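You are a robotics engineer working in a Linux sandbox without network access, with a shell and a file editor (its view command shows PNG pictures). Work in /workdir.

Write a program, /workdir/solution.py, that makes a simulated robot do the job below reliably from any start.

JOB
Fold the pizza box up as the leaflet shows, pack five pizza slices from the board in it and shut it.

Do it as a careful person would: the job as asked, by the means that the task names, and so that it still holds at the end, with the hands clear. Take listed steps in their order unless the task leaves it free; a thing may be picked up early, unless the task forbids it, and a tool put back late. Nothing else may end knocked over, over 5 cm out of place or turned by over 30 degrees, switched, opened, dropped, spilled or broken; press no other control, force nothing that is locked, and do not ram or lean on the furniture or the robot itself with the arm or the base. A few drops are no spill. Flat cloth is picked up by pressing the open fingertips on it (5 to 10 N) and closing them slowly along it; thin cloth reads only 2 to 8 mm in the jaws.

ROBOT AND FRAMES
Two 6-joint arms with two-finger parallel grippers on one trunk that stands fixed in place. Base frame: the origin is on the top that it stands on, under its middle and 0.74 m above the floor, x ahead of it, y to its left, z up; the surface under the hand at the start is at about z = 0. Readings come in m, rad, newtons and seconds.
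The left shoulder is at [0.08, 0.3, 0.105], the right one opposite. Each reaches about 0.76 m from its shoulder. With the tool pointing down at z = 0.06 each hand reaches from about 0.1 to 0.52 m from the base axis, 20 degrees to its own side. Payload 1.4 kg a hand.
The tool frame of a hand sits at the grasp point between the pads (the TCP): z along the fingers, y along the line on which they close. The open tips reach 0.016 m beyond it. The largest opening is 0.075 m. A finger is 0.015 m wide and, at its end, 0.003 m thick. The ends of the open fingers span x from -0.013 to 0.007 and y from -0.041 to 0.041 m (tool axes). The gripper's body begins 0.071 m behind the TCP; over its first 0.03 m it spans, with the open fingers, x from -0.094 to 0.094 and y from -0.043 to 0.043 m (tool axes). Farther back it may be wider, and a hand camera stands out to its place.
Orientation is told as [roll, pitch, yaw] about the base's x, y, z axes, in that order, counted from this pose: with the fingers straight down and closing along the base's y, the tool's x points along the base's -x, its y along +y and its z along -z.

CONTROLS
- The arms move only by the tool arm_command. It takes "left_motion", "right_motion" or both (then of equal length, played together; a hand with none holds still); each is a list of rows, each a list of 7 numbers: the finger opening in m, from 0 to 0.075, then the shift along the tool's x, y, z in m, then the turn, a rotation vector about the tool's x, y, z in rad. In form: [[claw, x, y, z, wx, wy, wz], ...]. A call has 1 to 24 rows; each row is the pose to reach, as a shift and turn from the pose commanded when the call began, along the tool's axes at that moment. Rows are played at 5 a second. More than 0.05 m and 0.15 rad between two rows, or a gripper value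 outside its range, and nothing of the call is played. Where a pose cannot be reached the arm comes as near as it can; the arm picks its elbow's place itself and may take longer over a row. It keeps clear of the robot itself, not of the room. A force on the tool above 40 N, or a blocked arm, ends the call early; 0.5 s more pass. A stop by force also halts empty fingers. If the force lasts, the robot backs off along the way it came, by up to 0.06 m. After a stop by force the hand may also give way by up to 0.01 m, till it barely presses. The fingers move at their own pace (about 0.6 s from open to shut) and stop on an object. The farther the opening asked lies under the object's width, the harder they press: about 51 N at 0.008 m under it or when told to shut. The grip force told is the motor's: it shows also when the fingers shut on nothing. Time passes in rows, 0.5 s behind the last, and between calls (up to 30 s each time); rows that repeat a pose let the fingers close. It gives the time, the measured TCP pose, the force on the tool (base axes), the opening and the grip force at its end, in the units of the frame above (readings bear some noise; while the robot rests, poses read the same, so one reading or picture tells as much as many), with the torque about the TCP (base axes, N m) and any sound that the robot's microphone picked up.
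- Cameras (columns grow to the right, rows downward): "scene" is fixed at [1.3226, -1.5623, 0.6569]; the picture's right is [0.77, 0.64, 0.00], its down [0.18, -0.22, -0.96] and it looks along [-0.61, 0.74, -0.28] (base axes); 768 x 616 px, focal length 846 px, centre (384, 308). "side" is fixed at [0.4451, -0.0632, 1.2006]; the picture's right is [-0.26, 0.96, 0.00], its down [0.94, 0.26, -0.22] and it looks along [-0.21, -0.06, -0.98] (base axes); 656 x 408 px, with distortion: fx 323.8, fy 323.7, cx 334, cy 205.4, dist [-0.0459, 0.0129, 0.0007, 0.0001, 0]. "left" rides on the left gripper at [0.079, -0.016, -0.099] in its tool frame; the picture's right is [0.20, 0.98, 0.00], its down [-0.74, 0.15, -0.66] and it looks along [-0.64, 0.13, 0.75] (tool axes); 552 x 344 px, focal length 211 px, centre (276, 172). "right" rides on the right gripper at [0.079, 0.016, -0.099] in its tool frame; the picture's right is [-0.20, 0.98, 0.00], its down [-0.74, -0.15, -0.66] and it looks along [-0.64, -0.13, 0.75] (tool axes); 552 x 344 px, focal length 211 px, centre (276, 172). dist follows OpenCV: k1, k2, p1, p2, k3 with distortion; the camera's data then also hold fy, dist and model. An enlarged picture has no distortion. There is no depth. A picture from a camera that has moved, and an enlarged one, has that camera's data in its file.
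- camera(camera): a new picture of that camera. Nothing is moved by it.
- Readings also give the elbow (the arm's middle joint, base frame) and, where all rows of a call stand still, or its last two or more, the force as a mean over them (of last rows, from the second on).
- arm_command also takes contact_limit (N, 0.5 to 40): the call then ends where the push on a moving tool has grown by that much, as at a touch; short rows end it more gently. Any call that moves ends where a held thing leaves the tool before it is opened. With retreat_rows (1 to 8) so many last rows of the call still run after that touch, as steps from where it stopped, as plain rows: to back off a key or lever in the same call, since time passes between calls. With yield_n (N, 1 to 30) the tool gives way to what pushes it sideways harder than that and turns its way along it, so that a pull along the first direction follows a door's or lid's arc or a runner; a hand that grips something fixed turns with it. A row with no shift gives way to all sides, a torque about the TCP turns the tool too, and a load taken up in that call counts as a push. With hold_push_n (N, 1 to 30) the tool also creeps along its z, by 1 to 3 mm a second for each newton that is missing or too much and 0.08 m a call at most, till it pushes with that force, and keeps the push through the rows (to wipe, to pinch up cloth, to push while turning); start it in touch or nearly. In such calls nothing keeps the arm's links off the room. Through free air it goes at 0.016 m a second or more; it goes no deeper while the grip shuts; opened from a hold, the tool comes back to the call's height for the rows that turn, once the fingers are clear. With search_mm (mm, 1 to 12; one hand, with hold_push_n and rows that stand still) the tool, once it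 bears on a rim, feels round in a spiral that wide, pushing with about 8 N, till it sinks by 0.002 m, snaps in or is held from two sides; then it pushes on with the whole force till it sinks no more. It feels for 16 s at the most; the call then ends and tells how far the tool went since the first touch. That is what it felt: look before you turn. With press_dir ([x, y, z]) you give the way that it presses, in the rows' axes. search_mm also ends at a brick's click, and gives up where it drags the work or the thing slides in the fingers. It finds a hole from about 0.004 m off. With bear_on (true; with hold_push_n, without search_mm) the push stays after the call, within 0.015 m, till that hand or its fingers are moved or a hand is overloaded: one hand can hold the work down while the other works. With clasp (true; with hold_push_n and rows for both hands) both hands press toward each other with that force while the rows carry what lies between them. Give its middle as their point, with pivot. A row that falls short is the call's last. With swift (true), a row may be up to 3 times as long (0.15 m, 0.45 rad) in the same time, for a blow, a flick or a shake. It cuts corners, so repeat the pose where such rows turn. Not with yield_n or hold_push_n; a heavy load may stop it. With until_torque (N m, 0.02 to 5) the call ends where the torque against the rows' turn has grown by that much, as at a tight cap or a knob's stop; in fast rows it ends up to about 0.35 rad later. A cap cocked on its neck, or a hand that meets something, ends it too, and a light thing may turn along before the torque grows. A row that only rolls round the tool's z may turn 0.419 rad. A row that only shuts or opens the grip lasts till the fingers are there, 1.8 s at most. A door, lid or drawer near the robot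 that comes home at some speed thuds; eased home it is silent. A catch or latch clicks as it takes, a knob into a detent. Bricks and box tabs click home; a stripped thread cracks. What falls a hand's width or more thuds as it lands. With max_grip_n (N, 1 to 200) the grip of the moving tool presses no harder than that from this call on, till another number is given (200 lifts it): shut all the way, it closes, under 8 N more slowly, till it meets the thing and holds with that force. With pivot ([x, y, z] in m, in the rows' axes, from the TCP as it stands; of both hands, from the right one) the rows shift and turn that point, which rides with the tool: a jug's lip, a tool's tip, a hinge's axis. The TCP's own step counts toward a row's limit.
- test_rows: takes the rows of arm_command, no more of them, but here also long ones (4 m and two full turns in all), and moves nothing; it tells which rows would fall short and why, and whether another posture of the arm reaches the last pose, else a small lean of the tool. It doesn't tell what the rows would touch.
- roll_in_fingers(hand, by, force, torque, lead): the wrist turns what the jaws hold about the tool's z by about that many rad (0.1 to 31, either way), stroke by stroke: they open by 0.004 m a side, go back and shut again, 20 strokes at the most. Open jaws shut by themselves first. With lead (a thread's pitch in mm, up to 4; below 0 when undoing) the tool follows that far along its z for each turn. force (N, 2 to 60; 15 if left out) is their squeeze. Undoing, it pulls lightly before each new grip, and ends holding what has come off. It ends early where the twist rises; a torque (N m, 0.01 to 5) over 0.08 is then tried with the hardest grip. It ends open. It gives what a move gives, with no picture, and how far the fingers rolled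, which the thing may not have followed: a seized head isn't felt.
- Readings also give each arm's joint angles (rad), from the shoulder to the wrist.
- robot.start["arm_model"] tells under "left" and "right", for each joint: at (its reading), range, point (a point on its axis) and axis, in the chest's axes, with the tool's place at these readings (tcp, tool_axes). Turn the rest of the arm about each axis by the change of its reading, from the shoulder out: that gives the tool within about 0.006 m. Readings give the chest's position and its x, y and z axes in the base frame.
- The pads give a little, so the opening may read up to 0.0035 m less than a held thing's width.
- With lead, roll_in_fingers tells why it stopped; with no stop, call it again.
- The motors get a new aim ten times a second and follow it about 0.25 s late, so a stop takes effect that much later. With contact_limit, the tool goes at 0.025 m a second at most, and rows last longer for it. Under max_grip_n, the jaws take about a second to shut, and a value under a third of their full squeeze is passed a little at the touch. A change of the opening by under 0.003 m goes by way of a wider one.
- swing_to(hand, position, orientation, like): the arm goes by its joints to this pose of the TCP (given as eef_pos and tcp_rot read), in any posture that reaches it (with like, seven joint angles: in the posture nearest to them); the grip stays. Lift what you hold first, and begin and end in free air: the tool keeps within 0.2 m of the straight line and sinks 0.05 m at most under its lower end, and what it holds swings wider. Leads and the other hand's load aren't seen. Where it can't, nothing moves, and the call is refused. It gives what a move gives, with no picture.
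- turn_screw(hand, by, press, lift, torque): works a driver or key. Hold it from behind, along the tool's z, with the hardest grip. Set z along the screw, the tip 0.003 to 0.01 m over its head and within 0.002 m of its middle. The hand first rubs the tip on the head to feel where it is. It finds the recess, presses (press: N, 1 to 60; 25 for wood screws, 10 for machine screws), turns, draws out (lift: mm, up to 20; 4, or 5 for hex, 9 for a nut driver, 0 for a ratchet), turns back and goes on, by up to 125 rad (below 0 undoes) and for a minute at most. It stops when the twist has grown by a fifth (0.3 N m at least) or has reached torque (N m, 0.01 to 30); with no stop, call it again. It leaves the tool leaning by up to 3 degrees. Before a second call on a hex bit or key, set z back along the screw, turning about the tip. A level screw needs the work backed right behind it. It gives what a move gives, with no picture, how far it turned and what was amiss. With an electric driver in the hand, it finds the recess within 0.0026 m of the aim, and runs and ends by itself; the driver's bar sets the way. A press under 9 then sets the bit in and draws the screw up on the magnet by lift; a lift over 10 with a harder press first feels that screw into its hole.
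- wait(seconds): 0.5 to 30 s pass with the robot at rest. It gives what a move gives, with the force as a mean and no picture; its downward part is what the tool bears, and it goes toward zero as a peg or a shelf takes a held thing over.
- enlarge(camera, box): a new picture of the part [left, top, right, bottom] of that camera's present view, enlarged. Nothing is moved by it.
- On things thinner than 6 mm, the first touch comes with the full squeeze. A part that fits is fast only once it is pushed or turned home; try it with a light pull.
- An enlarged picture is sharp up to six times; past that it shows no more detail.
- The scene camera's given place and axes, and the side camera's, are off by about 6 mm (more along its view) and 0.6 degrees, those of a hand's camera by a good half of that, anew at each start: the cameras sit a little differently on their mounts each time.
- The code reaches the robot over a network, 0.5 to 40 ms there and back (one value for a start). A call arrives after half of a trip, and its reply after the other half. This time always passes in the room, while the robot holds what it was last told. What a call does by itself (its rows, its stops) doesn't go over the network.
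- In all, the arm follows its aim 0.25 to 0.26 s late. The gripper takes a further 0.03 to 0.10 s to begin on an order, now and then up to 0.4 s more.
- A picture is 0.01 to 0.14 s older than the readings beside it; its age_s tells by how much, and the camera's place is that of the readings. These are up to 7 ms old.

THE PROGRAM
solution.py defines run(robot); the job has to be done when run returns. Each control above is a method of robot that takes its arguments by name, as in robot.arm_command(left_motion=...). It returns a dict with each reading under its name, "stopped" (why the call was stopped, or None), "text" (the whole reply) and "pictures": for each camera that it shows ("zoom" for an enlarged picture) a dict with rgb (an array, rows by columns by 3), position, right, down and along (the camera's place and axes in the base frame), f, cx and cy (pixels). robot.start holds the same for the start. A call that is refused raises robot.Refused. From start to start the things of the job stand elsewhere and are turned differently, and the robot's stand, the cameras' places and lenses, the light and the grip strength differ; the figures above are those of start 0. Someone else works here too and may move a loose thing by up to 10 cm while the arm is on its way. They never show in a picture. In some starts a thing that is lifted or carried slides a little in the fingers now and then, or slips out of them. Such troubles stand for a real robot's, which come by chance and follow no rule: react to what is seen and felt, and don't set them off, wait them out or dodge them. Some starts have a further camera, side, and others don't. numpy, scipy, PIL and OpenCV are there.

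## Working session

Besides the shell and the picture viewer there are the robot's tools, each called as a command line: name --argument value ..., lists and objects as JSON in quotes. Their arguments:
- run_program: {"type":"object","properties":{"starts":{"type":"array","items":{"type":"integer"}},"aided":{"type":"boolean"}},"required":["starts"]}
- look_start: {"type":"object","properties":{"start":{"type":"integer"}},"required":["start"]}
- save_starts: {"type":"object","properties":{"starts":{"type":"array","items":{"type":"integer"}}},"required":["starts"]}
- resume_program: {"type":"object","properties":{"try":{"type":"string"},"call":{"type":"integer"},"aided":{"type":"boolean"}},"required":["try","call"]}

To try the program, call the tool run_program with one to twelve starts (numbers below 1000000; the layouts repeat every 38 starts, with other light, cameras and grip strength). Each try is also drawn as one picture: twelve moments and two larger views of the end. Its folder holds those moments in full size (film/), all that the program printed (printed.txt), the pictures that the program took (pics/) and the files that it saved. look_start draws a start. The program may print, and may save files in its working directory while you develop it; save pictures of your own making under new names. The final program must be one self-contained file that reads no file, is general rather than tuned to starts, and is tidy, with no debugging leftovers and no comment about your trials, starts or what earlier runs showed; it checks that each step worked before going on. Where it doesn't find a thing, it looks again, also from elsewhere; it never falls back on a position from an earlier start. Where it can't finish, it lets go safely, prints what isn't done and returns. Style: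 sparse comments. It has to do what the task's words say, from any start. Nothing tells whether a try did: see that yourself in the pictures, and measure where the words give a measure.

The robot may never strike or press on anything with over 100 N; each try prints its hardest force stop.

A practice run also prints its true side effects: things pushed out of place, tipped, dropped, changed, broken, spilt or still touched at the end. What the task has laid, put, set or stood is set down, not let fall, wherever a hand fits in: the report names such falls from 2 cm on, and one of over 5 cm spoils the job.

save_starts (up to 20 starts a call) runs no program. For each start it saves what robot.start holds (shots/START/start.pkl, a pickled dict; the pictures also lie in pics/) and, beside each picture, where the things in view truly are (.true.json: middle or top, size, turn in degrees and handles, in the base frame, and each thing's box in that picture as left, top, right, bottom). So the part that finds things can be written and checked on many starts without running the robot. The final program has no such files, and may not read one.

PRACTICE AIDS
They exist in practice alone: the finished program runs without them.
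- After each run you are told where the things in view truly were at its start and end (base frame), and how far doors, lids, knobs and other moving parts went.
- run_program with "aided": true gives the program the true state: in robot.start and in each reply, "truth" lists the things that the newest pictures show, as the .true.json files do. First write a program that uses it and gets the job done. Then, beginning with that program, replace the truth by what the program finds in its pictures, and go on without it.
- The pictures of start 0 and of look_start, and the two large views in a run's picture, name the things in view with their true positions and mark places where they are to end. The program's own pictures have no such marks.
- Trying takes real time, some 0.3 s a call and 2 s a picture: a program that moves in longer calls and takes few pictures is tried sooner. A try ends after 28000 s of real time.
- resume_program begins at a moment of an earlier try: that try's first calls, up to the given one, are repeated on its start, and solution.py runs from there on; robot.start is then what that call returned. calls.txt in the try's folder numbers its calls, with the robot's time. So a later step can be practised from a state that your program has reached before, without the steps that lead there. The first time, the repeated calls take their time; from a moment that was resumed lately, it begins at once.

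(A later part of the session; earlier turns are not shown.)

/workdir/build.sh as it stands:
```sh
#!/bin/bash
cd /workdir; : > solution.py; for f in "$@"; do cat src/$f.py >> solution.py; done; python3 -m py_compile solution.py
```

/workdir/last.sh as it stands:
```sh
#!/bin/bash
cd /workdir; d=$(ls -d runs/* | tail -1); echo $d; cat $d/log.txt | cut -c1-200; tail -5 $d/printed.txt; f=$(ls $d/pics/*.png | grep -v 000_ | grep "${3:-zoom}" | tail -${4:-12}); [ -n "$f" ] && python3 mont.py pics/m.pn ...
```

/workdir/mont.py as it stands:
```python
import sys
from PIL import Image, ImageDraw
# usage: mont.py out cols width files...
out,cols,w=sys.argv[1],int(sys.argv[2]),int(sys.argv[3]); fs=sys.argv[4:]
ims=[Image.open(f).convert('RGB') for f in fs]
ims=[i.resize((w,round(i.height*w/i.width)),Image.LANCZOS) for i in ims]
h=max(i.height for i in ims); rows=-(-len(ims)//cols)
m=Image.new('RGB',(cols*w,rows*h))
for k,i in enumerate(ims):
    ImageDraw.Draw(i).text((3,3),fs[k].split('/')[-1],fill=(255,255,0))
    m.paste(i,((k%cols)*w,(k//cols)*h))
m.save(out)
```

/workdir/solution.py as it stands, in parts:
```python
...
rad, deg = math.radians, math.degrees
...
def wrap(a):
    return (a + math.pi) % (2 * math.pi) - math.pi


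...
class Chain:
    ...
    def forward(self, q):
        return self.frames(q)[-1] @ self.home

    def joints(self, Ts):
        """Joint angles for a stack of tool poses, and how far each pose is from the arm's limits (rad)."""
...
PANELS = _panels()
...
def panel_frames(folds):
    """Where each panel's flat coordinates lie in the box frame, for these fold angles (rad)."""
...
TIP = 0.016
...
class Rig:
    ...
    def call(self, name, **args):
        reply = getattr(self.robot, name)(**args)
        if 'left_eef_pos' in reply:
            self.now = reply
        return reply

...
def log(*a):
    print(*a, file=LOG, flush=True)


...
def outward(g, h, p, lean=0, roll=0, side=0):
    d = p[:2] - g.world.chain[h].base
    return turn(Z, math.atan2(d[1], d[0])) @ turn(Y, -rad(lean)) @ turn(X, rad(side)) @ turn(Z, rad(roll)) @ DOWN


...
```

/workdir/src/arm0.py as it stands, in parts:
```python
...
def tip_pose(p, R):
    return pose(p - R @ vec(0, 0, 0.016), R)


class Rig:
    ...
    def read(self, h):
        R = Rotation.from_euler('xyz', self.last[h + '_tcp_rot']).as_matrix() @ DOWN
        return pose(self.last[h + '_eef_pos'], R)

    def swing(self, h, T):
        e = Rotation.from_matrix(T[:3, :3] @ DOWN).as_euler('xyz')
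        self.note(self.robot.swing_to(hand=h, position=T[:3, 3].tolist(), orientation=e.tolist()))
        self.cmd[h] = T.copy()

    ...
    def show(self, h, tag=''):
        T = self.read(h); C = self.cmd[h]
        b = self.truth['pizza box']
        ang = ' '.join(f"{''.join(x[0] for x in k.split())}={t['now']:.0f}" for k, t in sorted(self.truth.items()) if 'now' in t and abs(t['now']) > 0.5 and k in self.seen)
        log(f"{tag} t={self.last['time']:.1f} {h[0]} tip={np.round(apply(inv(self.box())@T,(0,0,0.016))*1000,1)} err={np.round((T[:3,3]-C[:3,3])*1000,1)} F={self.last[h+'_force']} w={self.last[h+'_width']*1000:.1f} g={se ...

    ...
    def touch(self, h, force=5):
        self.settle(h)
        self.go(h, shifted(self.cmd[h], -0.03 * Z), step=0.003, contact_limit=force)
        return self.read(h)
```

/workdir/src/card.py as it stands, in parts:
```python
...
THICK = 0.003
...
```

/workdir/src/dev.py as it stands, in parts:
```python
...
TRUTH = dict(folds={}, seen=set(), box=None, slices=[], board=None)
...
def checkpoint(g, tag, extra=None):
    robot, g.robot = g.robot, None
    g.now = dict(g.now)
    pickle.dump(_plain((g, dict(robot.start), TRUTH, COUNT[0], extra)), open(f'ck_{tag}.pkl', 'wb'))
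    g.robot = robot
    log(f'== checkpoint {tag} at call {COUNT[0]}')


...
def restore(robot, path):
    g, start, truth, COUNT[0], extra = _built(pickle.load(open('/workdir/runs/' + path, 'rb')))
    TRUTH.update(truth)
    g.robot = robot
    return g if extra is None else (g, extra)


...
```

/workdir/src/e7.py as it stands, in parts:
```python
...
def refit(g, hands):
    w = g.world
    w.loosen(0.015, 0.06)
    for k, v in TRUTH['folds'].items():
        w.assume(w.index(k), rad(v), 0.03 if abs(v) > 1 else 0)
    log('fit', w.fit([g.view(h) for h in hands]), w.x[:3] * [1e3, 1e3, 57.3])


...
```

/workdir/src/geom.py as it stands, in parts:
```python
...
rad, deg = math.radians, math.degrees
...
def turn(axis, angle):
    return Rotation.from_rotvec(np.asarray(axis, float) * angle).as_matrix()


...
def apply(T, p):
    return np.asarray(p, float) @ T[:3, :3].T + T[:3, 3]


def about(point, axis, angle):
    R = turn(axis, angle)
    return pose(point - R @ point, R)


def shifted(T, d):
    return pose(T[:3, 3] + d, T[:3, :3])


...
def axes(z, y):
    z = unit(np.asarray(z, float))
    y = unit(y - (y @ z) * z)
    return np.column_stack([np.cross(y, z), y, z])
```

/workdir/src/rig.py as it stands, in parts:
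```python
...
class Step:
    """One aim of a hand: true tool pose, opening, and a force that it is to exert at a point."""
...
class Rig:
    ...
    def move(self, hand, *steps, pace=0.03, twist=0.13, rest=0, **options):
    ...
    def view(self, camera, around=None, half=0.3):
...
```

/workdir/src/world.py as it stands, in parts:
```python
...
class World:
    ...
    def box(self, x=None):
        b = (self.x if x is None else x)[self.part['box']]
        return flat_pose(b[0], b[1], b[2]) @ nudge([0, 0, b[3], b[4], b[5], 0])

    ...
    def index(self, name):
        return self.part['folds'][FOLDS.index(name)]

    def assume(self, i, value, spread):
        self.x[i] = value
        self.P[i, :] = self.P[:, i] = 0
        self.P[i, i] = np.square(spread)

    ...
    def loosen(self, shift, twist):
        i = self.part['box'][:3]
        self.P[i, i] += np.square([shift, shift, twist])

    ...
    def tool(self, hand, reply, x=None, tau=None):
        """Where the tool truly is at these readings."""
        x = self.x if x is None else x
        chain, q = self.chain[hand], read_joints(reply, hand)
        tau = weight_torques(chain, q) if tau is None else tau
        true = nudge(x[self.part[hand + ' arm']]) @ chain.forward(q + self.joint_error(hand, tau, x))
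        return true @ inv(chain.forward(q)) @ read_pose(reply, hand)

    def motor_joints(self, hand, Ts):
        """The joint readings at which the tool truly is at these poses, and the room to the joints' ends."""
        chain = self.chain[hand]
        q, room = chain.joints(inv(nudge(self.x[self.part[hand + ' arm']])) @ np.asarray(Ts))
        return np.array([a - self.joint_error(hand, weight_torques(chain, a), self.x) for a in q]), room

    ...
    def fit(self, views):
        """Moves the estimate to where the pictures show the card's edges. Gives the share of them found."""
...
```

```bash
cd /workdir; cat > src/ex2.py <<'E'


class Lever:
    """One-handed geometry: one fingertip pinned inside a crease, the other at the panel's edge."""

    def __init__(self, H, out, L, a, flip):
        self.H, self.out, self.L, self.a, self.flip = H, out, L, a, flip
        self.along = np.cross(Z, out)
        self.R0 = axes(-Z, flip * out)
        self.dz = 0.0

    def at(self, phi, w, press=0, jaw=None, lift=0.0, a=None):
        A = self.H - (self.a if a is None else a) * self.out + (THICK + lift + self.dz) * Z
        R = turn(self.along, -rad(phi)) @ self.R0
        return Step(tip_pose(A, R, -self.flip * w / 2), w if jaw is None else jaw, -press * Z, A)

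    def width(self, phi, bite):
        s = min(0.99, (self.a * math.sin(rad(phi)) + bite) / self.L)
        return self.a * math.cos(rad(phi)) + self.L * math.sqrt(1 - s * s)


def cycle(g, h, lv, rest, top, N=20, grip=14, phi0=0.0, tag=''):
    bite = lv.L * math.sin(rad(rest))
    w0 = min(0.075, lv.width(phi0, bite) + 0.006)
    g.move(h, lv.at(phi0, w0, 7))
    g.move(h, lv.at(phi0, lv.width(phi0, bite), 14, 0), pace=0.003, rest=2, max_grip_n=7); show(g, h, tag + 'shut')
    g.move(h, lv.at(phi0, lv.width(phi0, bite), N, 0), *[lv.at(p, lv.width(p, bite), N, 0) for p in np.linspace(phi0, top, 8)[1:]], max_grip_n=grip, rest=1)
    show(g, h, tag + 'roll')
    return lv.width(top, bite)
E
cat > src/e11.py <<'E'


def run(robot):
    g = restore(robot, '011_start1/ck_cal.pkl')
    w = g.world
    h = 'right'
    B = w.box()
    g.swing(h, tip_pose(apply(B, (0, -0.15, 0.07)), axes(-Z, B[:3, 1])))
    refit(g, [h])
    B = w.box(); U, V = B[:3, 0], B[:3, 1]
    lv = Lever(apply(B, (0, -0.1265, 0)), -V, 0.0492, 0.017, -1)
    phi0 = -math.degrees(math.asin(THICK / 0.072)) - 0.6
    g.move(h, lv.at(phi0, 0.072, lift=0.04))
    lv.dz = touch(g, h, lv.at(phi0, 0.072).T, 0.072, 7)
    wd = cycle(g, h, lv, 0, 42, phi0=phi0, tag='1')
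    for k, top in ((2, 48), (3, 25)):
        g.move(h, lv.at(42 if k == 2 else 48, wd, 7, 0.075), lv.at(30, 0.075, 7), lv.at(0, 0.075, 7)); show(g, h, 'back')
        wd = cycle(g, h, lv, TRUTH['folds']['side-'], top, tag=str(k))
        g.view('scene', lv.H, 0.12)
    checkpoint(g, 'a', lv)
    g.move(h, lv.at(25, 0.01, 3, 0, 0.005, a=0.008), rest=2, max_grip_n=40); show(g, h, 'pinch')
    g.view('scene', lv.H, 0.12)
    T = g.aim[h].T
    g.move(h, *[Step(about(lv.H, lv.along, -rad(p)) @ T, 0) for p in (7, 14, 20)], rest=2); show(g, h, 'over')
    g.view('scene', lv.H, 0.12)
    g.move(h, Step(T, 0), Step(about(lv.H, lv.along, rad(25)) @ T, 0), Step(about(lv.H, lv.along, rad(30)) @ T, 0.04), rest=1)
    g.move(h, shifted(g.aim[h].T, 0.07 * Z)); show(g, h, 'off')
E
./build.sh geom kin card body world rig dbg dev ex ex2 e11
```

```text
(no output)
```

resume_program --try "011_start1" --call 33 --aided true

```text
start 1: the program ran to its end; ended at 67 s after 24 calls; force stops 0; side effects: none; picture: runs/020_start1/film.png
truly, at the start (base frame, m): pizza box middle [0.298, -0.133, 0.002], turned 91.0 degrees; pizza slice middle [0.358, 0.288, 0.022], turned 102.0 degrees; pizza box inside top [0.297, -0.133, 0.003], turned 91.0 degrees; pizza slice middle [0.39, 0.138, 0.022], turned 103.0 degrees; pizza slice middle [0.227, 0.217, 0.022], turned 104.0 degrees; pizza slice middle [0.241, 0.136, 0.022], turned 97.0 degrees; pizza slice middle [0.377, 0.214, 0.022], turned 99.0 degrees; pizza box left front ear middle [0.405, -0.283, 0.002], turned to -0.0 degrees (shut 90.0, open 0.0); pizza box left side middle [0.3, -0.284, 0.002], turned to 0.0 degrees (shut 90.0, open 0.0); board middle [0.303, 0.199, 0.006], turned 101.0 degrees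; pizza box front wall middle [0.402, -0.132, 0.002], turned to -0.0 degrees (shut 90.0, open 0.0); pizza box wall top middle [0.43, -0.132, 0.002], turned to -0.0 degrees (shut 90.0, open 0.0); pizza box inner wall middle [0.457, -0.132, 0.002], turned to -0.0 degrees (shut 90.0, open 0.0); pizza box left back ear middle [0.197, -0.285, 0.002], turned to 0.0 degrees (shut 90.0, open 0.0); pizza box back wall middle [0.195, -0.134, 0.002], turned to -0.0 degrees (shut 90.0, open 0.0); pizza box right front ear middle [0.402, 0.019, 0.002], turned to -0.0 degrees (shut 90.0, open 0.0)
truly, at the end (base frame, m): pizza box middle [0.299, -0.139, 0.002], turned 90.0 degrees; pizza slice middle [0.358, 0.288, 0.022], turned 102.0 degrees; pizza box inside top [0.297, -0.139, 0.003], turned 90.0 degrees; pizza slice middle [0.39, 0.138, 0.022], turned 103.0 degrees; pizza slice middle [0.227, 0.217, 0.022], turned 104.0 degrees; pizza slice middle [0.241, 0.136, 0.022], turned 97.0 degrees; pizza slice middle [0.377, 0.214, 0.022], turned 99.0 degrees; pizza box left side middle [0.299, -0.273, 0.025], turned to 70.7 degrees (shut 90.0, open 0.0); pizza box left front ear middle [0.404, -0.273, 0.025], turned to -0.2 degrees (shut 90.0, open 0.0); pizza box left back ear middle [0.196, -0.273, 0.025], turned to 0.0 degrees (shut 90.0, open 0.0); board middle [0.303, 0.199, 0.006], turned 101.0 degrees; pizza box front wall middle [0.402, -0.138, 0.002], turned to 0.1 degrees (shut 90.0, open 0.0); pizza box back wall middle [0.195, -0.139, 0.002], turned to -0.0 degrees (shut 90.0, open 0.0); pizza box wall top middle [0.43, -0.138, 0.002], turned to -0.0 degrees (shut 90.0, open 0.0); pizza box inner wall middle [0.458, -0.138, 0.002], turned to -0.0 degrees (shut 90.0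, open 0.0); pizza box left lid wing middle [0.094, -0.28, 0.002], turned to 0.1 degrees (shut 90.0, open 0.0)
truly, parts that move: pizza box left front ear turns from 90 (shut) to 0 (open) degrees: -0 at the start, -0.2 to -0 on the way, -0.2 at the end; pizza box left side turns from 90 (shut) to 0 (open) degrees: 0 at the start, 0 to 133.8 on the way, 70.7 at the end; pizza box front wall turns from 90 (shut) to 0 (open) degrees: -0 at the start, -0 to 0.5 on the way, 0.1 at the end; pizza box wall top turns from 90 (shut) to 0 (open) degrees: -0 at the start, -0 to -0 on the way, -0 at the end; pizza box inner wall turns from 90 (shut) to 0 (open) degrees: -0 at the start, -0 to -0 on the way, -0 at the end; pizza box left back ear turns from 90 (shut) to 0 (open) degrees: 0 at the start, 0 to 0 on the way, 0 at the end; pizza box back wall turns from 90 (shut) to 0 (open) degrees: -0 at the start, -0 to 0.1 on the way, -0 at the end; pizza box right front ear turns from 90 (shut) to 0 (open) degrees: -0 at the start, -0 to -0 on the way, -0 at the end
```

```bash
cd /workdir; ./last.sh 2 600
```

```text
runs/020_start1
fit 0.63 [ 302.6 -129.1    1. ]
touch r tips=[   2.9 -110.5    1.7][   2.7 -182.2   -1.6] rerr=[-0.4 -0.4 -0.2] F=[1.9, 2.2, 7.0] g=0 box=[0.298, -0.133, 0.002] 91 t0 
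1shut r tips=[   2.7 -115.5    0.5][   2.8 -177.    -1.3] rerr=[-1.3 -0.6  0. ] F=[2.2, -3.4, 17.6] g=6 box=[0.298, -0.135, 0.002] 91 t0 
1roll r tips=[   2.8 -112.2    0.3][   2.7 -147.2   30.7] rerr=[ 1.  -0.4  0.2] F=[-0.6, -5.0, 16.4] g=0 box=[0.298, -0.133, 0.002] 91 t0 side-=22
back r tips=[   2.6 -115.7    1.3][   1.5 -190.5    4.1] rerr=[-2.1 -0.5 -0.8] F=[3.5, -1.7, 10.2] g=0 box=[0.298, -0.133, 0.002] 91 t0 side-=22
2shut r tips=[   2.7 -118.7    1. ][   3.  -173.5    2.5] rerr=[-1.6 -0.7  0.3] F=[1.8, -2.6, 16.1] g=12 box=[0.299, -0.135, 0.002] 91 t0 side-=22
2roll r tips=[   3.6 -114.3    0. ][   3.9 -142.8   32. ] rerr=[-0.3 -0.3  0.9] F=[-1.1, -8.8, 17.5] g=8 box=[0.296, -0.126, 0.002] 92 t0 side-=70
back r tips=[   3.3 -118.1    1.3][   2.3 -192.7    5.1] rerr=[-2.9 -0.5 -0.8] F=[2.7, -3.0, 13.8] g=0 box=[0.296, -0.126, 0.002] 92 t0 side-=30
3shut r tips=[   3.6 -122.1    0.8][   3.7 -163.8    1.4] rerr=[-0.9 -0.7  0.2] F=[0.0, -1.9, 15.1] g=12 box=[0.297, -0.128, 0.002] 92 t0 side-=30
3roll r tips=[   4.  -118.3    0.5][   4.  -154.8   17.8] rerr=[-0.4 -0.7  0.3] F=[-1.2, -3.5, 20.3] g=14 box=[0.297, -0.128, 0.002] 92 t0 side-=57
== checkpoint a at call 51
pinch r tips=[   0.9 -123.6   15.6][   1.2 -141.    24.8] rerr=[-2.6 -0.2  1.2] F=[3.4, 1.8, 24.4] g=24 box=[0.296, -0.128, 0.002] 92 t0 side-=80
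over r tips=[  -0.1 -118.3    8. ][  -0.  -120.     9.7] rerr=[0.7 0.6 0.6] F=[-1.7, -1.3, 1.5] g=34 box=[0.296, -0.134, 0.002] 92 t0 side-=134
off r tips=[   7.7 -109.6   79.1][   7.6 -149.5   75.8] rerr=[-0.2 -1.3 -0.3] F=[0.3, -0.6, -1.0] g=0 box=[0.299, -0.139, 0.002] 90 t0 side-=71
```

```bash
cd /workdir; python3 - <<'E'
import re
s=open('src/world.py').read()
s=s.replace('''    def motor_joints(self, hand, Ts):''','''    def felt(self, hand, reply, spot, height, spread):
        """Takes in that this spot of the tool bears on something of known height."""
        z = apply(self.tool(hand, reply), spot)[2]
        J = np.zeros(len(self.x))
        for i in self.part[hand + ' arm']:
            x = self.x.copy()
            x[i] += 1e-5
            J[i] = (apply(self.tool(hand, reply, x), spot)[2] - z) / 1e-5
        gain = self.P @ J / (J @ self.P @ J + spread ** 2)
        self.x = self.x + gain * (height - z)
        self.P = self.P - np.outer(gain, J @ self.P)

    def motor_joints(self, hand, Ts):''')
open('src/world.py','w').write(s)
E
cat > src/ex3.py <<'E'


def room_of(g, h, steps):
    return g.world.chain[h].joints([s.T for s in steps])[1].min()


def travel(g, h, step, top=0.075):
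    chain = g.world.chain[h]
    def raised(T):
        low = min(apply(T, (0, s * 0.04, TIP))[2] for s in (1, -1))
        return shifted(T, max(0, top - low) * Z)
    A, B = raised(g.aim[h].T), raised(step.T)
    (qa, qb), room = chain.joints([A, B])
    n = max(1, math.ceil(np.abs(qb - qa).max() / 0.14))
    path = [chain.forward(qa + (qb - qa) * k / n) for k in range(n + 1)]
    g.move(h, Step(A), *[Step(raised(T), step.jaw) for T in path[1:]], step, pace=0.04, twist=0.145, max_grip_n=200)


def look(g, h, point=None, height=0.1):
    w = g.world
    if point is not None:
        travel(g, h, Step(tip_pose(point + height * Z, outward(g, h, point, 5)), 0.075))
    g.move(h, g.aim[h].T)
    w.loosen(0.012, 0.05)
    for k, v in TRUTH['folds'].items():
        w.assume(w.index(k), rad(v), 0.05 if abs(v) > 1 else 0)
    share = w.fit([g.view(h)])
    b = TRUTH['box']
    log('   fit', round(share, 2), 'err', (w.x[:2] - b['centre'][:2]) * 1e3, round(deg(wrap(w.x[2] - rad(b['yaw'] - 90))), 1))


def angle(name):
    return TRUTH['folds'].get(name, 0) + (TRUTH['folds'].get('rim', 0) if name == 'inner' else 0)


class Lever:
    def __init__(self, B, name, s, flip):
        p = PANELS['rim' if name == 'inner' else name]
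        self.out = B[:3, :3] @ np.cross(Z, p['axis']) * -1
        self.along = B[:3, :3] @ p['axis']
        self.out = np.cross(Z, self.along) * -1 * -1
        self.H = apply(B, p['point'] * (1, 1, 0) + s * np.abs(p['axis']))
        self.L = {'side': 0.0492, 'wing': 0.0411, 'flap': 0.0413, 'inne': 0.0537}[name[:4]]
        self.flip, self.R0 = flip, axes(-Z, flip * self.out)
        self.dz = 0.0

    def at(self, a, phi, w, press=0, jaw=None, lift=0.0, push=0):
        A = self.H - a * self.out + (THICK + lift + self.dz) * Z
        R = turn(self.along, rad(phi)) @ self.R0
        return Step(tip_pose(A, R, -self.flip * w / 2), w if jaw is None else jaw, -press * Z - push * self.out, A)

    def width(self, a, phi, bite):
        s = min(0.99, (a * math.sin(rad(phi)) + bite) / self.L)
        return a * math.cos(rad(phi)) + self.L * math.sqrt(1 - s * s)


def feel(g, h, step, spot, height):
    """Touch down; returns the height error that remains."""
    g.move(h, Step(shifted(step.T, 0.006 * Z), step.jaw), rest=1)
    f0 = g.now[h + '_force'][2]
    for dz in np.arange(0, -0.016, -0.003):
        g.move(h, Step(shifted(step.T, dz * Z), step.jaw, -7 * Z), pace=0.004, rest=1)
        f = g.now[h + '_force'][2] - f0
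        if f > 3.5:
            break
    before = apply(g.tool(h), spot)[2] + 0.00015 * f - height
    g.world.felt(h, g.now, spot, height - 0.00015 * f, 0.0007)
    after = apply(g.tool(h), spot)[2] + 0.00015 * f - height
    g.aim[h] = Step(g.tool(h), step.jaw, -7 * Z)
    log(f'   feel f0={f0:.1f} f={f:.1f} dz={dz*1e3:.0f} err {before*1e3:.1f} -> {after*1e3:.1f}')
    return after


def best(g, h, name, s, make):
    return max((Lever(g.world.box(), name, s, f) for f in (1, -1)), key=lambda lv: room_of(g, h, make(lv)))


def lever(g, h, name, s, top=48, N=20, grip=None, push=3):
    rest = angle(name)
    flat = rest < 8
    lv = best(g, h, name, s, lambda lv: [lv.at(0.02, p, 0.06) for p in (0, top)])
    bite = 0.0 if flat else lv.L * math.sin(rad(rest))
    a = min(0.028, 0.067 - lv.L * math.cos(rad(rest)))
    phi0 = -3.0 if flat else 0.0
    grip = grip or (12 if flat else 8)
    travel(g, h, lv.at(a, phi0, 0.075, lift=0.02))
    lv.dz = feel(g, h, lv.at(a, phi0, 0.075), (0, -lv.flip * 0.0375, TIP), THICK)
    g.move(h, lv.at(a, phi0, lv.width(a, phi0, bite), 14, 0), pace=0.003, rest=2, max_grip_n=7); show(g, h, 'shut')
    g.move(h, *[lv.at(a, p, lv.width(a, p, bite), N, 0, push=push) for p in np.linspace(phi0, top, 8)], max_grip_n=grip, rest=1); show(g, h, 'roll')
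    wd = lv.width(a, top, bite)
    g.move(h, lv.at(a, top, wd, 3, 0.075), lv.at(a, top - 10, 0.075, lift=0.004), lv.at(a, 15, 0.075, lift=0.01), lv.at(0.01, 0, 0.075, lift=0.07)); show(g, h, 'off')


def pinch_roll(g, h, name, s, top=45, hold=3):
    rest = angle(name)
    lv = best(g, h, name, s, lambda lv: [lv.at(0.0, p, 0.003) for p in (0, top)])
    w0 = lv.L * math.cos(rad(rest)) + 0.018
    travel(g, h, lv.at(0.007, 0, w0, lift=0.005))
    g.move(h, lv.at(0.007, 0, w0, jaw=0, lift=0.005), lv.at(0.0015, 0, 0.003, jaw=0, lift=0.007), pace=0.005, rest=2, max_grip_n=30); show(g, h, 'pinch')
    T = g.aim[h].T
    H = lv.H + 0.0015 * Z
    g.move(h, *[Step(about(H, lv.along, rad(p)) @ T, 0) for p in np.linspace(0, top, 7)[1:]], rest=5 * hold, max_grip_n=200); show(g, h, 'over')
    back = about(H, lv.along, rad(-10)) @ T
    g.move(h, *[Step(about(H, lv.along, rad(p)) @ T, 0) for p in np.linspace(top, -10, 8)[1:]], Step(back, 0.03), Step(back, 0.03), Step(shifted(back, -0.06 * back[:3, 2]))); show(g, h, 'off')


def ear_roll(g, h, name, top=150, hold=2, lean=6, radius=0.035, depth=0.022):
    w = g.world
    side = PANELS[name]['parent']
    sign = 1 if name[-1] == '+' else -1
    def frame(side_angle, ear_angle):
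        return w.box() @ panel_frames({side: rad(side_angle), name: rad(ear_angle)})[name]
    def at(side_angle, ear_angle, flip, jaw, up=0.0):
        F = frame(side_angle, ear_angle)
        p = apply(F, (math.copysign(0.0758 + radius, PANELS[name]['point'][0]), sign * (0.1739 - depth), THICK / 2))
        R = turn(w.box()[:3, 0], sign * rad(90 - lean - side_angle)) @ axes(-sign * F[:3, 1], flip * F[:3, 2])
        return Step(tip_pose(p - up * R[:, 2], R), jaw)
    s0, e0 = angle(side), angle(name)
    flip = max((1, -1), key=lambda f: room_of(g, h, [at(90 - lean, e, f, 0) for e in np.linspace(e0, top, 8)]))
    log('ear', name, flip, round(room_of(g, h, [at(90 - lean, e, flip, 0) for e in np.linspace(e0, top, 8)]), 2))
    travel(g, h, at(s0, e0, flip, 0.04, 0.04))
    g.move(h, at(s0, e0, flip, 0.04), rest=1)
    g.move(h, at(90 - lean, e0, flip, 0), rest=3, max_grip_n=30); show(g, h, 'pinch')
    for a, b in ((e0, 45), (45, 90), (90, top)):
        g.move(h, *[at(90 - lean, e, flip, 0) for e in np.arange(a + 7.5, b + 1, 7.5)], twist=0.145); show(g, h, f'at{b}')
    g.call('wait', seconds=hold)
    g.move(h, *[at(90 - lean, e, flip, 0) for e in np.arange(top - 7.5, 84, -7.5)], at(90 - lean, 85, flip, 0.025), at(90 - lean, 85, flip, 0.025), at(90 - lean, 85, flip, 0.025, 0.05), twist=0.145); show(g, h, 'off')
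E
python3 - <<'E'
s=open('/workdir/src/ex3.py').read()
s=s.replace('''        self.out = B[:3, :3] @ np.cross(Z, p['axis']) * -1
''','').replace("self.out = np.cross(Z, self.along) * -1 * -1","self.out = np.cross(Z, self.along)")
open('/workdir/src/ex3.py','w').write(s)
E
cat > src/e12.py <<'E'


def run(robot):
    g = restore(robot, '011_start1/ck_cal.pkl')
    w = g.world
    h = 'right'
    g.swing(h, tip_pose(apply(w.box(), (0, -0.15, 0.07)), axes(-Z, w.box()[:3, 1])))
    for name in ('side-', 'side+'):
        for k in range(6):
            look(g, h, apply(w.box(), PANELS[name]['point']) if k == 0 else None)
            if angle(name) > 65:
                break
            (lever if angle(name) < 40 else pinch_roll)(g, h, name, 0.0)
    checkpoint(g, 'sides')
    for name in ('ear+', 'heel+', 'heel-', 'ear-'):
        ear_roll(g, h, name)
        look(g, h)
    g.view('scene', w.box()[:3, 3], 0.25)
    checkpoint(g, 'ears')
E
./build.sh geom kin card body world rig dbg dev ex ex3 e12; python3 -c "
from solution import *
for n in ('side+','side-','flap','rim'): print(n, np.cross(Z,PANELS[n]['axis']))"
```

```text
side+ [0. 1. 0.]
side- [ 0. -1.  0.]
flap [-1.  0.  0.]
rim [1. 0. 0.]
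```

resume_program --try "011_start1" --call 33 --aided true

```text
start 1: the program ran to its end; ended at 188 s after 93 calls; force stops 0; side effects: pizza board was pushed out of place; picture: runs/021_start1/film.png
truly, at the start (base frame, m): pizza box middle [0.298, -0.133, 0.002], turned 91.0 degrees; pizza slice middle [0.358, 0.288, 0.022], turned 102.0 degrees; pizza box inside top [0.297, -0.133, 0.003], turned 91.0 degrees; pizza slice middle [0.39, 0.138, 0.022], turned 103.0 degrees; pizza slice middle [0.227, 0.217, 0.022], turned 104.0 degrees; pizza slice middle [0.241, 0.136, 0.022], turned 97.0 degrees; pizza slice middle [0.377, 0.214, 0.022], turned 99.0 degrees; pizza box left front ear middle [0.405, -0.283, 0.002], turned to -0.0 degrees (shut 90.0, open 0.0); pizza box left side middle [0.3, -0.284, 0.002], turned to 0.0 degrees (shut 90.0, open 0.0); board middle [0.303, 0.199, 0.006], turned 101.0 degrees; pizza box front wall middle [0.402, -0.132, 0.002], turned to -0.0 degrees (shut 90.0, open 0.0); pizza box wall top middle [0.43, -0.132, 0.002], turned to -0.0 degrees (shut 90.0, open 0.0); pizza box inner wall middle [0.457, -0.132, 0.002], turned to -0.0 degrees (shut 90.0, open 0.0); pizza box left back ear middle [0.197, -0.285, 0.002], turned to 0.0 degrees (shut 90.0, open 0.0); pizza box back wall middle [0.195, -0.134, 0.002], turned to -0.0 degrees (shut 90.0, open 0.0); pizza box right front ear middle [0.402, 0.019, 0.002], turned to -0.0 degrees (shut 90.0, open 0.0)
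truly, at the end (base frame, m): pizza box middle [0.456, -0.033, 0.002], turned 176.0 degrees; pizza slice middle [0.238, 0.392, 0.022], turned 107.0 degrees; pizza box inside top [0.456, -0.034, 0.003], turned 176.0 degrees; pizza slice middle [0.282, 0.244, 0.022], turned 108.0 degrees; pizza slice middle [0.113, 0.31, 0.022], turned 109.0 degrees; pizza slice middle [0.134, 0.23, 0.022], turned 102.0 degrees; pizza slice middle [0.263, 0.319, 0.022], turned 104.0 degrees; pizza box right back ear middle [0.316, -0.125, 0.025], turned to 1.0 degrees (shut 90.0, open 0.0); pizza box back wall middle [0.448, -0.136, 0.002], turned to -0.0 degrees (shut 90.0, open 0.0); pizza box right side middle [0.324, -0.022, 0.025], turned to 75.4 degrees (shut 90.0, open 0.0); pizza box lid middle [0.44, -0.234, 0.002], turned to 0.0 degrees (shut 90.0, open 0.0); pizza box right lid wing middle [0.3, -0.227, 0.002], turned to 1.0 degrees (shut 90.0, open 0.0); pizza box inner wall middle [0.468, 0.126, 0.003], turned to 0.4 degrees (shut 90.0, open 0.0); pizza box lid flap middle [0.433, -0.328, 0.002], turned to 0.0 degrees (shut 90.0, open 0.0); pizza box right front ear middle [0.332, 0.082, 0.025], turned to -0.2 degrees (shut 90.0, open 0.0); board middle [0.191, 0.299, 0.006], turned 106.0 degrees
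truly, parts that move: pizza box left front ear turns from 90 (shut) to 0 (open) degrees: -0 at the start, -1 to -0 on the way, -0.9 at the end; pizza box left side turns from 90 (shut) to 0 (open) degrees: 0 at the start, 0 to 134.9 on the way, 75 at the end; pizza box front wall turns from 90 (shut) to 0 (open) degrees: -0 at the start, -0.1 to 2.2 on the way, 0.8 at the end; pizza box wall top turns from 90 (shut) to 0 (open) degrees: -0 at the start, -0 to 2.2 on the way, 0.6 at the end; pizza box inner wall turns from 90 (shut) to 0 (open) degrees: -0 at the start, -0 to 0.5 on the way, 0.4 at the end; pizza box left back ear turns from 90 (shut) to 0 (open) degrees: 0 at the start, -64.8 to 0.1 on the way, -64.8 at the end; pizza box back wall turns from 90 (shut) to 0 (open) degrees: -0 at the start, -1.6 to 2.5 on the way, -0 at the end; pizza box right front ear turns from 90 (shut) to 0 (open) degrees: -0 at the start, -0.2 to 0.3 on the way, -0.2 at the end
```

```bash
cd /workdir; ./last.sh 2 700
```

```text
runs/021_start1
   fit 0.75 err [2.4 4. ] 0.4
   feel f0=1.5 f=7.0 dz=0 err -0.2 -> -0.0
shut r tips=[   2.3 -114.4    0.3][   2.8 -176.7   -1.8] rerr=[-1.1 -0.6  0.5] F=[1.9, -1.8, 22.2] g=21 box=[0.298, -0.135, 0.002] 91 t0 
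roll r tips=[   2.7 -107.5   -0.2][   2.2 -135.8   28.8] rerr=[ 2.3 -0.3 -0.5] F=[-2.0, -1.4, 14.5] g=0 box=[0.297, -0.134, 0.002] 91 t0 side-=24
off r tips=[   3.8 -120.2   69.5][   2.4 -195.1   71. ] rerr=[-1.2 -1.  -1.1] F=[0.0, 0.1, -1.4] g=0 box=[0.297, -0.134, 0.002] 91 t0 side-=24
   fit 0.66 err [3. 5.] 0.8
   feel f0=1.6 f=6.2 dz=0 err -0.7 -> -0.4
shut r tips=[   2.9 -111.5    1. ][   2.9 -171.8    2. ] rerr=[-0.9 -0.6 -0. ] F=[-1.4, -1.8, 18.2] g=6 box=[0.298, -0.134, 0.002] 91 t0 side-=26
roll r tips=[   2.6 -106.1   -0.5][   3.1 -136.2   33.1] rerr=[-0.2 -0.   1.1] F=[-0.1, -4.1, 24.2] g=6 box=[0.297, -0.134, 0.002] 91 t0 side-=90
off r tips=[   5.7 -119.5   69.7][   4.3 -194.6   71.5] rerr=[-1.4 -0.8 -1.1] F=[0.1, 0.1, -0.8] g=0 box=[0.297, -0.133, 0.002] 91 t0 side-=43
   fit 0.65 err [3.1 4.3] 0.8
pinch r tips=[  -1.  -129.2   13.7][  -1.  -131.8   13.8] rerr=[-0.7  0.3  0.1] F=[1.3, -3.6, 11.9] g=28 box=[0.297, -0.138, 0.002] 91 t0 side-=90
over r tips=[  -0.8 -120.9    9.7] rerr=[-0.1  0.3  0.6] F=[-2.5, -0.5, 3.7] g=55 box=[0.294, -0.137, 0.002] 92 t0 ear-=-1 heel-=-1 side-=135
off r tips=[   5.7 -124.    67.2][   5.6 -153.7   62.3] rerr=[-0.5 -1.3 -0.5] F=[0.3, 0.5, -0.6] g=0 box=[0.295, -0.14, 0.002] 91 t0 ear-=-1 heel-=-1 side-=76
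   fit 0.75 err [3.7 3. ] 0.2
   fit 0.73 err [3.5 3.4] -0.0
   feel f0=1.5 f=7.2 dz=0 err -0.0 -> -0.0
shut r tips=[ -0.4 177.8  -1.9][ -0.2 114.2   0.3] rerr=[1.  0.1 0.1] F=[0.6, 0.7, 21.9] g=21 box=[0.295, -0.138, 0.002] 91 t0 ear-=-1? heel-=-1? side-=76?
roll r tips=[ -0.7 144.7  36.4][ -1.5 108.9  -1.7] rerr=[-1.3  0.7 -0.6] F=[-1.4, 6.9, 20.2] g=2 box=[0.295, -0.141, 0.002] 90 t0 ear-=-1? heel-=-1? side+=62 side-=76?
off r tips=[  3.2 200.6  74.8][  4.  125.8  71.1] rerr=[ 2.9 -1.   0.6] F=[-1.6, -3.0, -0.3] g=0 box=[0.295, -0.144, 0.002] 90 t0 ear-=-1? heel-=-1? side+=29 side-=76?
   fit 0.78 err [4.  3.6] 0.8
   feel f0=1.7 f=7.6 dz=0 err -0.5 -> -0.4
shut r tips=[  0.3 170.    0.5][ -0.1 103.3   0.4] rerr=[ 0.   0.1 -0.3] F=[1.2, 1.5, 22.2] g=4 box=[0.295, -0.144, 0.002] 90 t0 ear-=-1? heel-=-1? side+=29 side-=76?
roll r tips=[  0.1 116.   13.8][ -0.2 101.5  -0.8] rerr=[-2.6  0.2 -0.9] F=[0.1, 1.9, 20.7] g=0 box=[0.295, -0.144, 0.002] 90 t0 ear-=-1? heel-=-1? side+=128 side-=76?
off r tips=[  4.7 199.3  74.5][  5.6 124.6  71. ] rerr=[ 2.7 -1.1  0.7] F=[-2.5, -1.9, -0.4] g=0 box=[0.295, -0.144, 0.002] 90 t0 ear-=-1? heel-=-1? side+=64 side-=76?
   fit 0.81 err [4.1 4.4] 0.9
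pinch r tips=[ -2.7 130.1   9.3][ -2.7 127.6   9.3] rerr=[ 0.2  0.4 -0.7] F=[3.1, 4.2, 1.8] g=29 box=[0.293, -0.141, 0.002] 90 t0 ear-=-1? heel-=-1? side+=90 side-=76?
over r tips=[ -3.3 118.7   7.4][ -3.3 117.1   5.9] rerr=[-1.   1.  -0.2] F=[0.1, -0.9, 2.2] g=55 box=[0.293, -0.148, 0.002] 89 t0 ear-=-1? heel-=-1? side+=134 side-=76?
off r tips=[ -0.3 152.1  48.7][ -0.2 122.3  53.5] rerr=[ 1.  -0.2  0.2] F=[-2.8, -1.8, -1.2] g=0 box=[0.302, -0.135, 0.002] 91 t0 ear-=-1? heel-=-1? side+=75 side-=76?
   fit 0.84 err [2.6 5.2] 0.6
== checkpoint sides at call 84
ear ear+ 1 -0.3
pinch r tips=[ -8.4 114.7   2.6][ -8.5 104.6   4.3] rerr=[ -0.6  23.9 177.6] F=[-0.7, -0.7, -0.7] g=0 box=[0.3, -0.151, 0.002] 90 t0 ear-=-1? heel-=-1? side+=76 side-=76?
at45 r tips=[ -3.2 119.    4.2][ -7.5 111.7   5.7] rerr=[  -0.4  -26.1 -163.4] F=[4.8, -2.9, 6.1] g=37 box=[0.266, -0.145, 0.006] 74 t2 back=2 ear-=-1? heel-=-1? side+=83 side-=76? wing+=1
at90 r tips=[  9.8 130.5   3.1][ -7.4 120.7   5.6] rerr=[  -3.5  -23.2 -147.8] F=[3.6, -3.2, 8.4] g=30 box=[0.23, -0.122, 0.005] 55 t2 back=2 ear-=-1? heel-=-1? side+=83 side-=76? wing+=1
at150 r tips=[ 10.3 130.1   3. ][ -6.9 120.4   5.5] rerr=[ -5.7 -13.2 -88.7] F=[2.2, -3.8, 6.9] g=30 box=[0.23, -0.122, 0.005] 55 t2 back=2 ear-=-1? heel-=-1? side+=83 side-=76? wing+=1
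off r tips=[ -3.5 141.7  47.7][ -5.8 117.7  51.3] rerr=[ -0.2 -13.7 -99.4] F=[-2.8, -2.7, 0.4] g=0 box=[0.259, -0.138, 0.003] 69 t1 back=-1 ear-=-1? front=1 heel+=1 heel-=-1? side+=75 side-=76? wing+=
   fit 0.1 err [45.6  8.2] 22.6
ear heel+ -1 0.37
pinch r tips=[ -4.5 133.3   6.5][ -6.5 124.8   8. ] rerr=[ -3.8  -2.  -13.8] F=[0.5, -0.1, 0.0] g=0 box=[0.262, -0.132, 0.003] 70 t0 ear-=-1? front=1 heel+=1 heel-=-1? side+=74 side-=76? wing+=1
at45 r tips=[  0.2 109.1  14.7][  1.  107.1  15. ] rerr=[ -3.4  -3.5 -16.5] F=[-0.9, -2.5, 2.5] g=29 box=[0.362, -0.141, 0.008] 111 t4 back=-2 ear-=-1? front=2 heel+=1 heel-=-1? rim=1 side+=80 side-=7
at90 r tips=[26.5 86.9 17.6][29.3 86.  17.9] rerr=[ -3.5  -5.  -17.7] F=[4.2, -0.6, 3.1] g=31 box=[0.455, -0.076, 0.011] 160 t5 back=-2 ear-=-1? front=2 heel+=1 heel-=-1? rim=2 side+=83 side-=76? wing
at150 r tips=[58.9 94.  15.8][61.2 95.9 15.6] rerr=[ -3.3  -4.6 -18.3] F=[3.4, 2.6, -0.7] g=30 box=[0.448, 0.054, 0.008] -140 t3 back=-2 ear-=-1 front=2 heel+=1 heel-=-1? rim=1 side+=94 side-=76? wing
off r tips=[  9.3 101.8  56.4][33.5 93.9 58. ] rerr=[ -2.2  -2.8 -13.1] F=[-2.0, -3.4, -0.9] g=0 box=[0.456, -0.033, 0.002] 176 t0 ear-=-1? front=1 heel+=1 heel-=-1? rim=1 side+=75 side-=76? wing+=1
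   fit 0.01 err [-151.4  -96.8] -84.4
ear heel- 1 -0.62
pinch r tips=[ -66.8 -118.1   16. ][ -67.8 -122.9   15.7] rerr=[ -2.6  -1.5 -13.3] F=[-0.9, -0.4, -0.9] g=0 box=[0.456, -0.033, 0.002] 176 t0 ear-=-1? front=1? heel+=1 heel-=-1? rim=1 side+=75? side-=
at45 r tips=[ -51.4 -100.1   17.7] rerr=[ -2.7  -1.9 -11.7] F=[2.4, 1.1, 0.1] g=24 box=[0.456, -0.033, 0.002] 176 t0 ear-=-1? front=1? heel+=1 heel-=-1? rim=1? side+=75 side-=76? wing+=1
at90 r tips=[-23.8 -95.4  19.4] rerr=[ -2.7  -2.1 -11.6] F=[1.3, -1.1, 0.4] g=24 box=[0.456, -0.033, 0.002] 176 t0 ear-=-1? front=1? heel+=1 heel-=-1? rim=1? side+=75 side-=76? wing+=1
at150 r tips=[-17.4 -98.6  19.1] rerr=[-3.7 -5.9 38.5] F=[2.2, 1.4, 0.9] g=25 box=[0.456, -0.033, 0.002] 176 t0 ear-=-1? front=1? heel+=1 heel-=-1? rim=1? side+=75 side-=76? wing+=1
off r tips=[-41.7 -99.9  65.8][ -60.  -116.7   63.7] rerr=[-3.9 -6.6 37.2] F=[-0.3, 0.2, -0.4] g=0 box=[0.456, -0.033, 0.002] 176 t0 ear-=-1? front=1? heel+=1 heel-=-1? rim=1? side+=75 side-=76? wing+
   fit 0.01 err [-151.4  -96.8] -84.4
ear ear- 1 -0.35
pinch r tips=[108.1 -10.8  26.9][110.3 -13.7  26.7] rerr=[-2.  -4.6 38.2] F=[3.4, 2.1, 1.0] g=0 box=[0.456, -0.033, 0.002] 176 t0 ear-=-1? front=1? heel+=1 heel-=-65 rim=1? side+=75 side-=75 wing+=1 w
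at45 r tips=[86.1  3.2 28.7] rerr=[-1.6 -4.2 36.2] F=[1.7, 0.4, -0.7] g=32 box=[0.456, -0.033, 0.002] 176 t0 ear-=-1? front=1 heel+=1 heel-=-65 rim=1? side+=75 side-=75 wing+=1 wing-=1?
at90 r tips=[59.2 -5.4 28.1] rerr=[-1.5 -4.4 36. ] F=[1.8, 2.2, 0.1] g=33 box=[0.456, -0.033, 0.002] 176 t0 ear-=-1? front=1? heel+=1 heel-=-65? rim=1? side+=75 side-=75? wing+=1 wing-=1?
at150 r tips=[ 51.6 -11.9  28.1] rerr=[-1.1 -1.5 -0.9] F=[2.1, 1.7, 0.4] g=32 box=[0.456, -0.033, 0.002] 176 t0 ear-=-1? front=1? heel+=1 heel-=-65? rim=1? side+=75 side-=75? wing+=1 wing-=1?
off r tips=[78.4  6.7 80.2][103.1   4.6  81.4] rerr=[-0.8 -3.2  0.3] F=[-0.1, 0.0, -0.2] g=0 box=[0.456, -0.033, 0.002] 176 t0 ear-=-1? front=1? heel+=1 heel-=-65? rim=1? side+=75 side-=75 wing+=1 win
   fit 0.06 err [-151.4  -96.8] -84.4
== checkpoint ears at call 126
```

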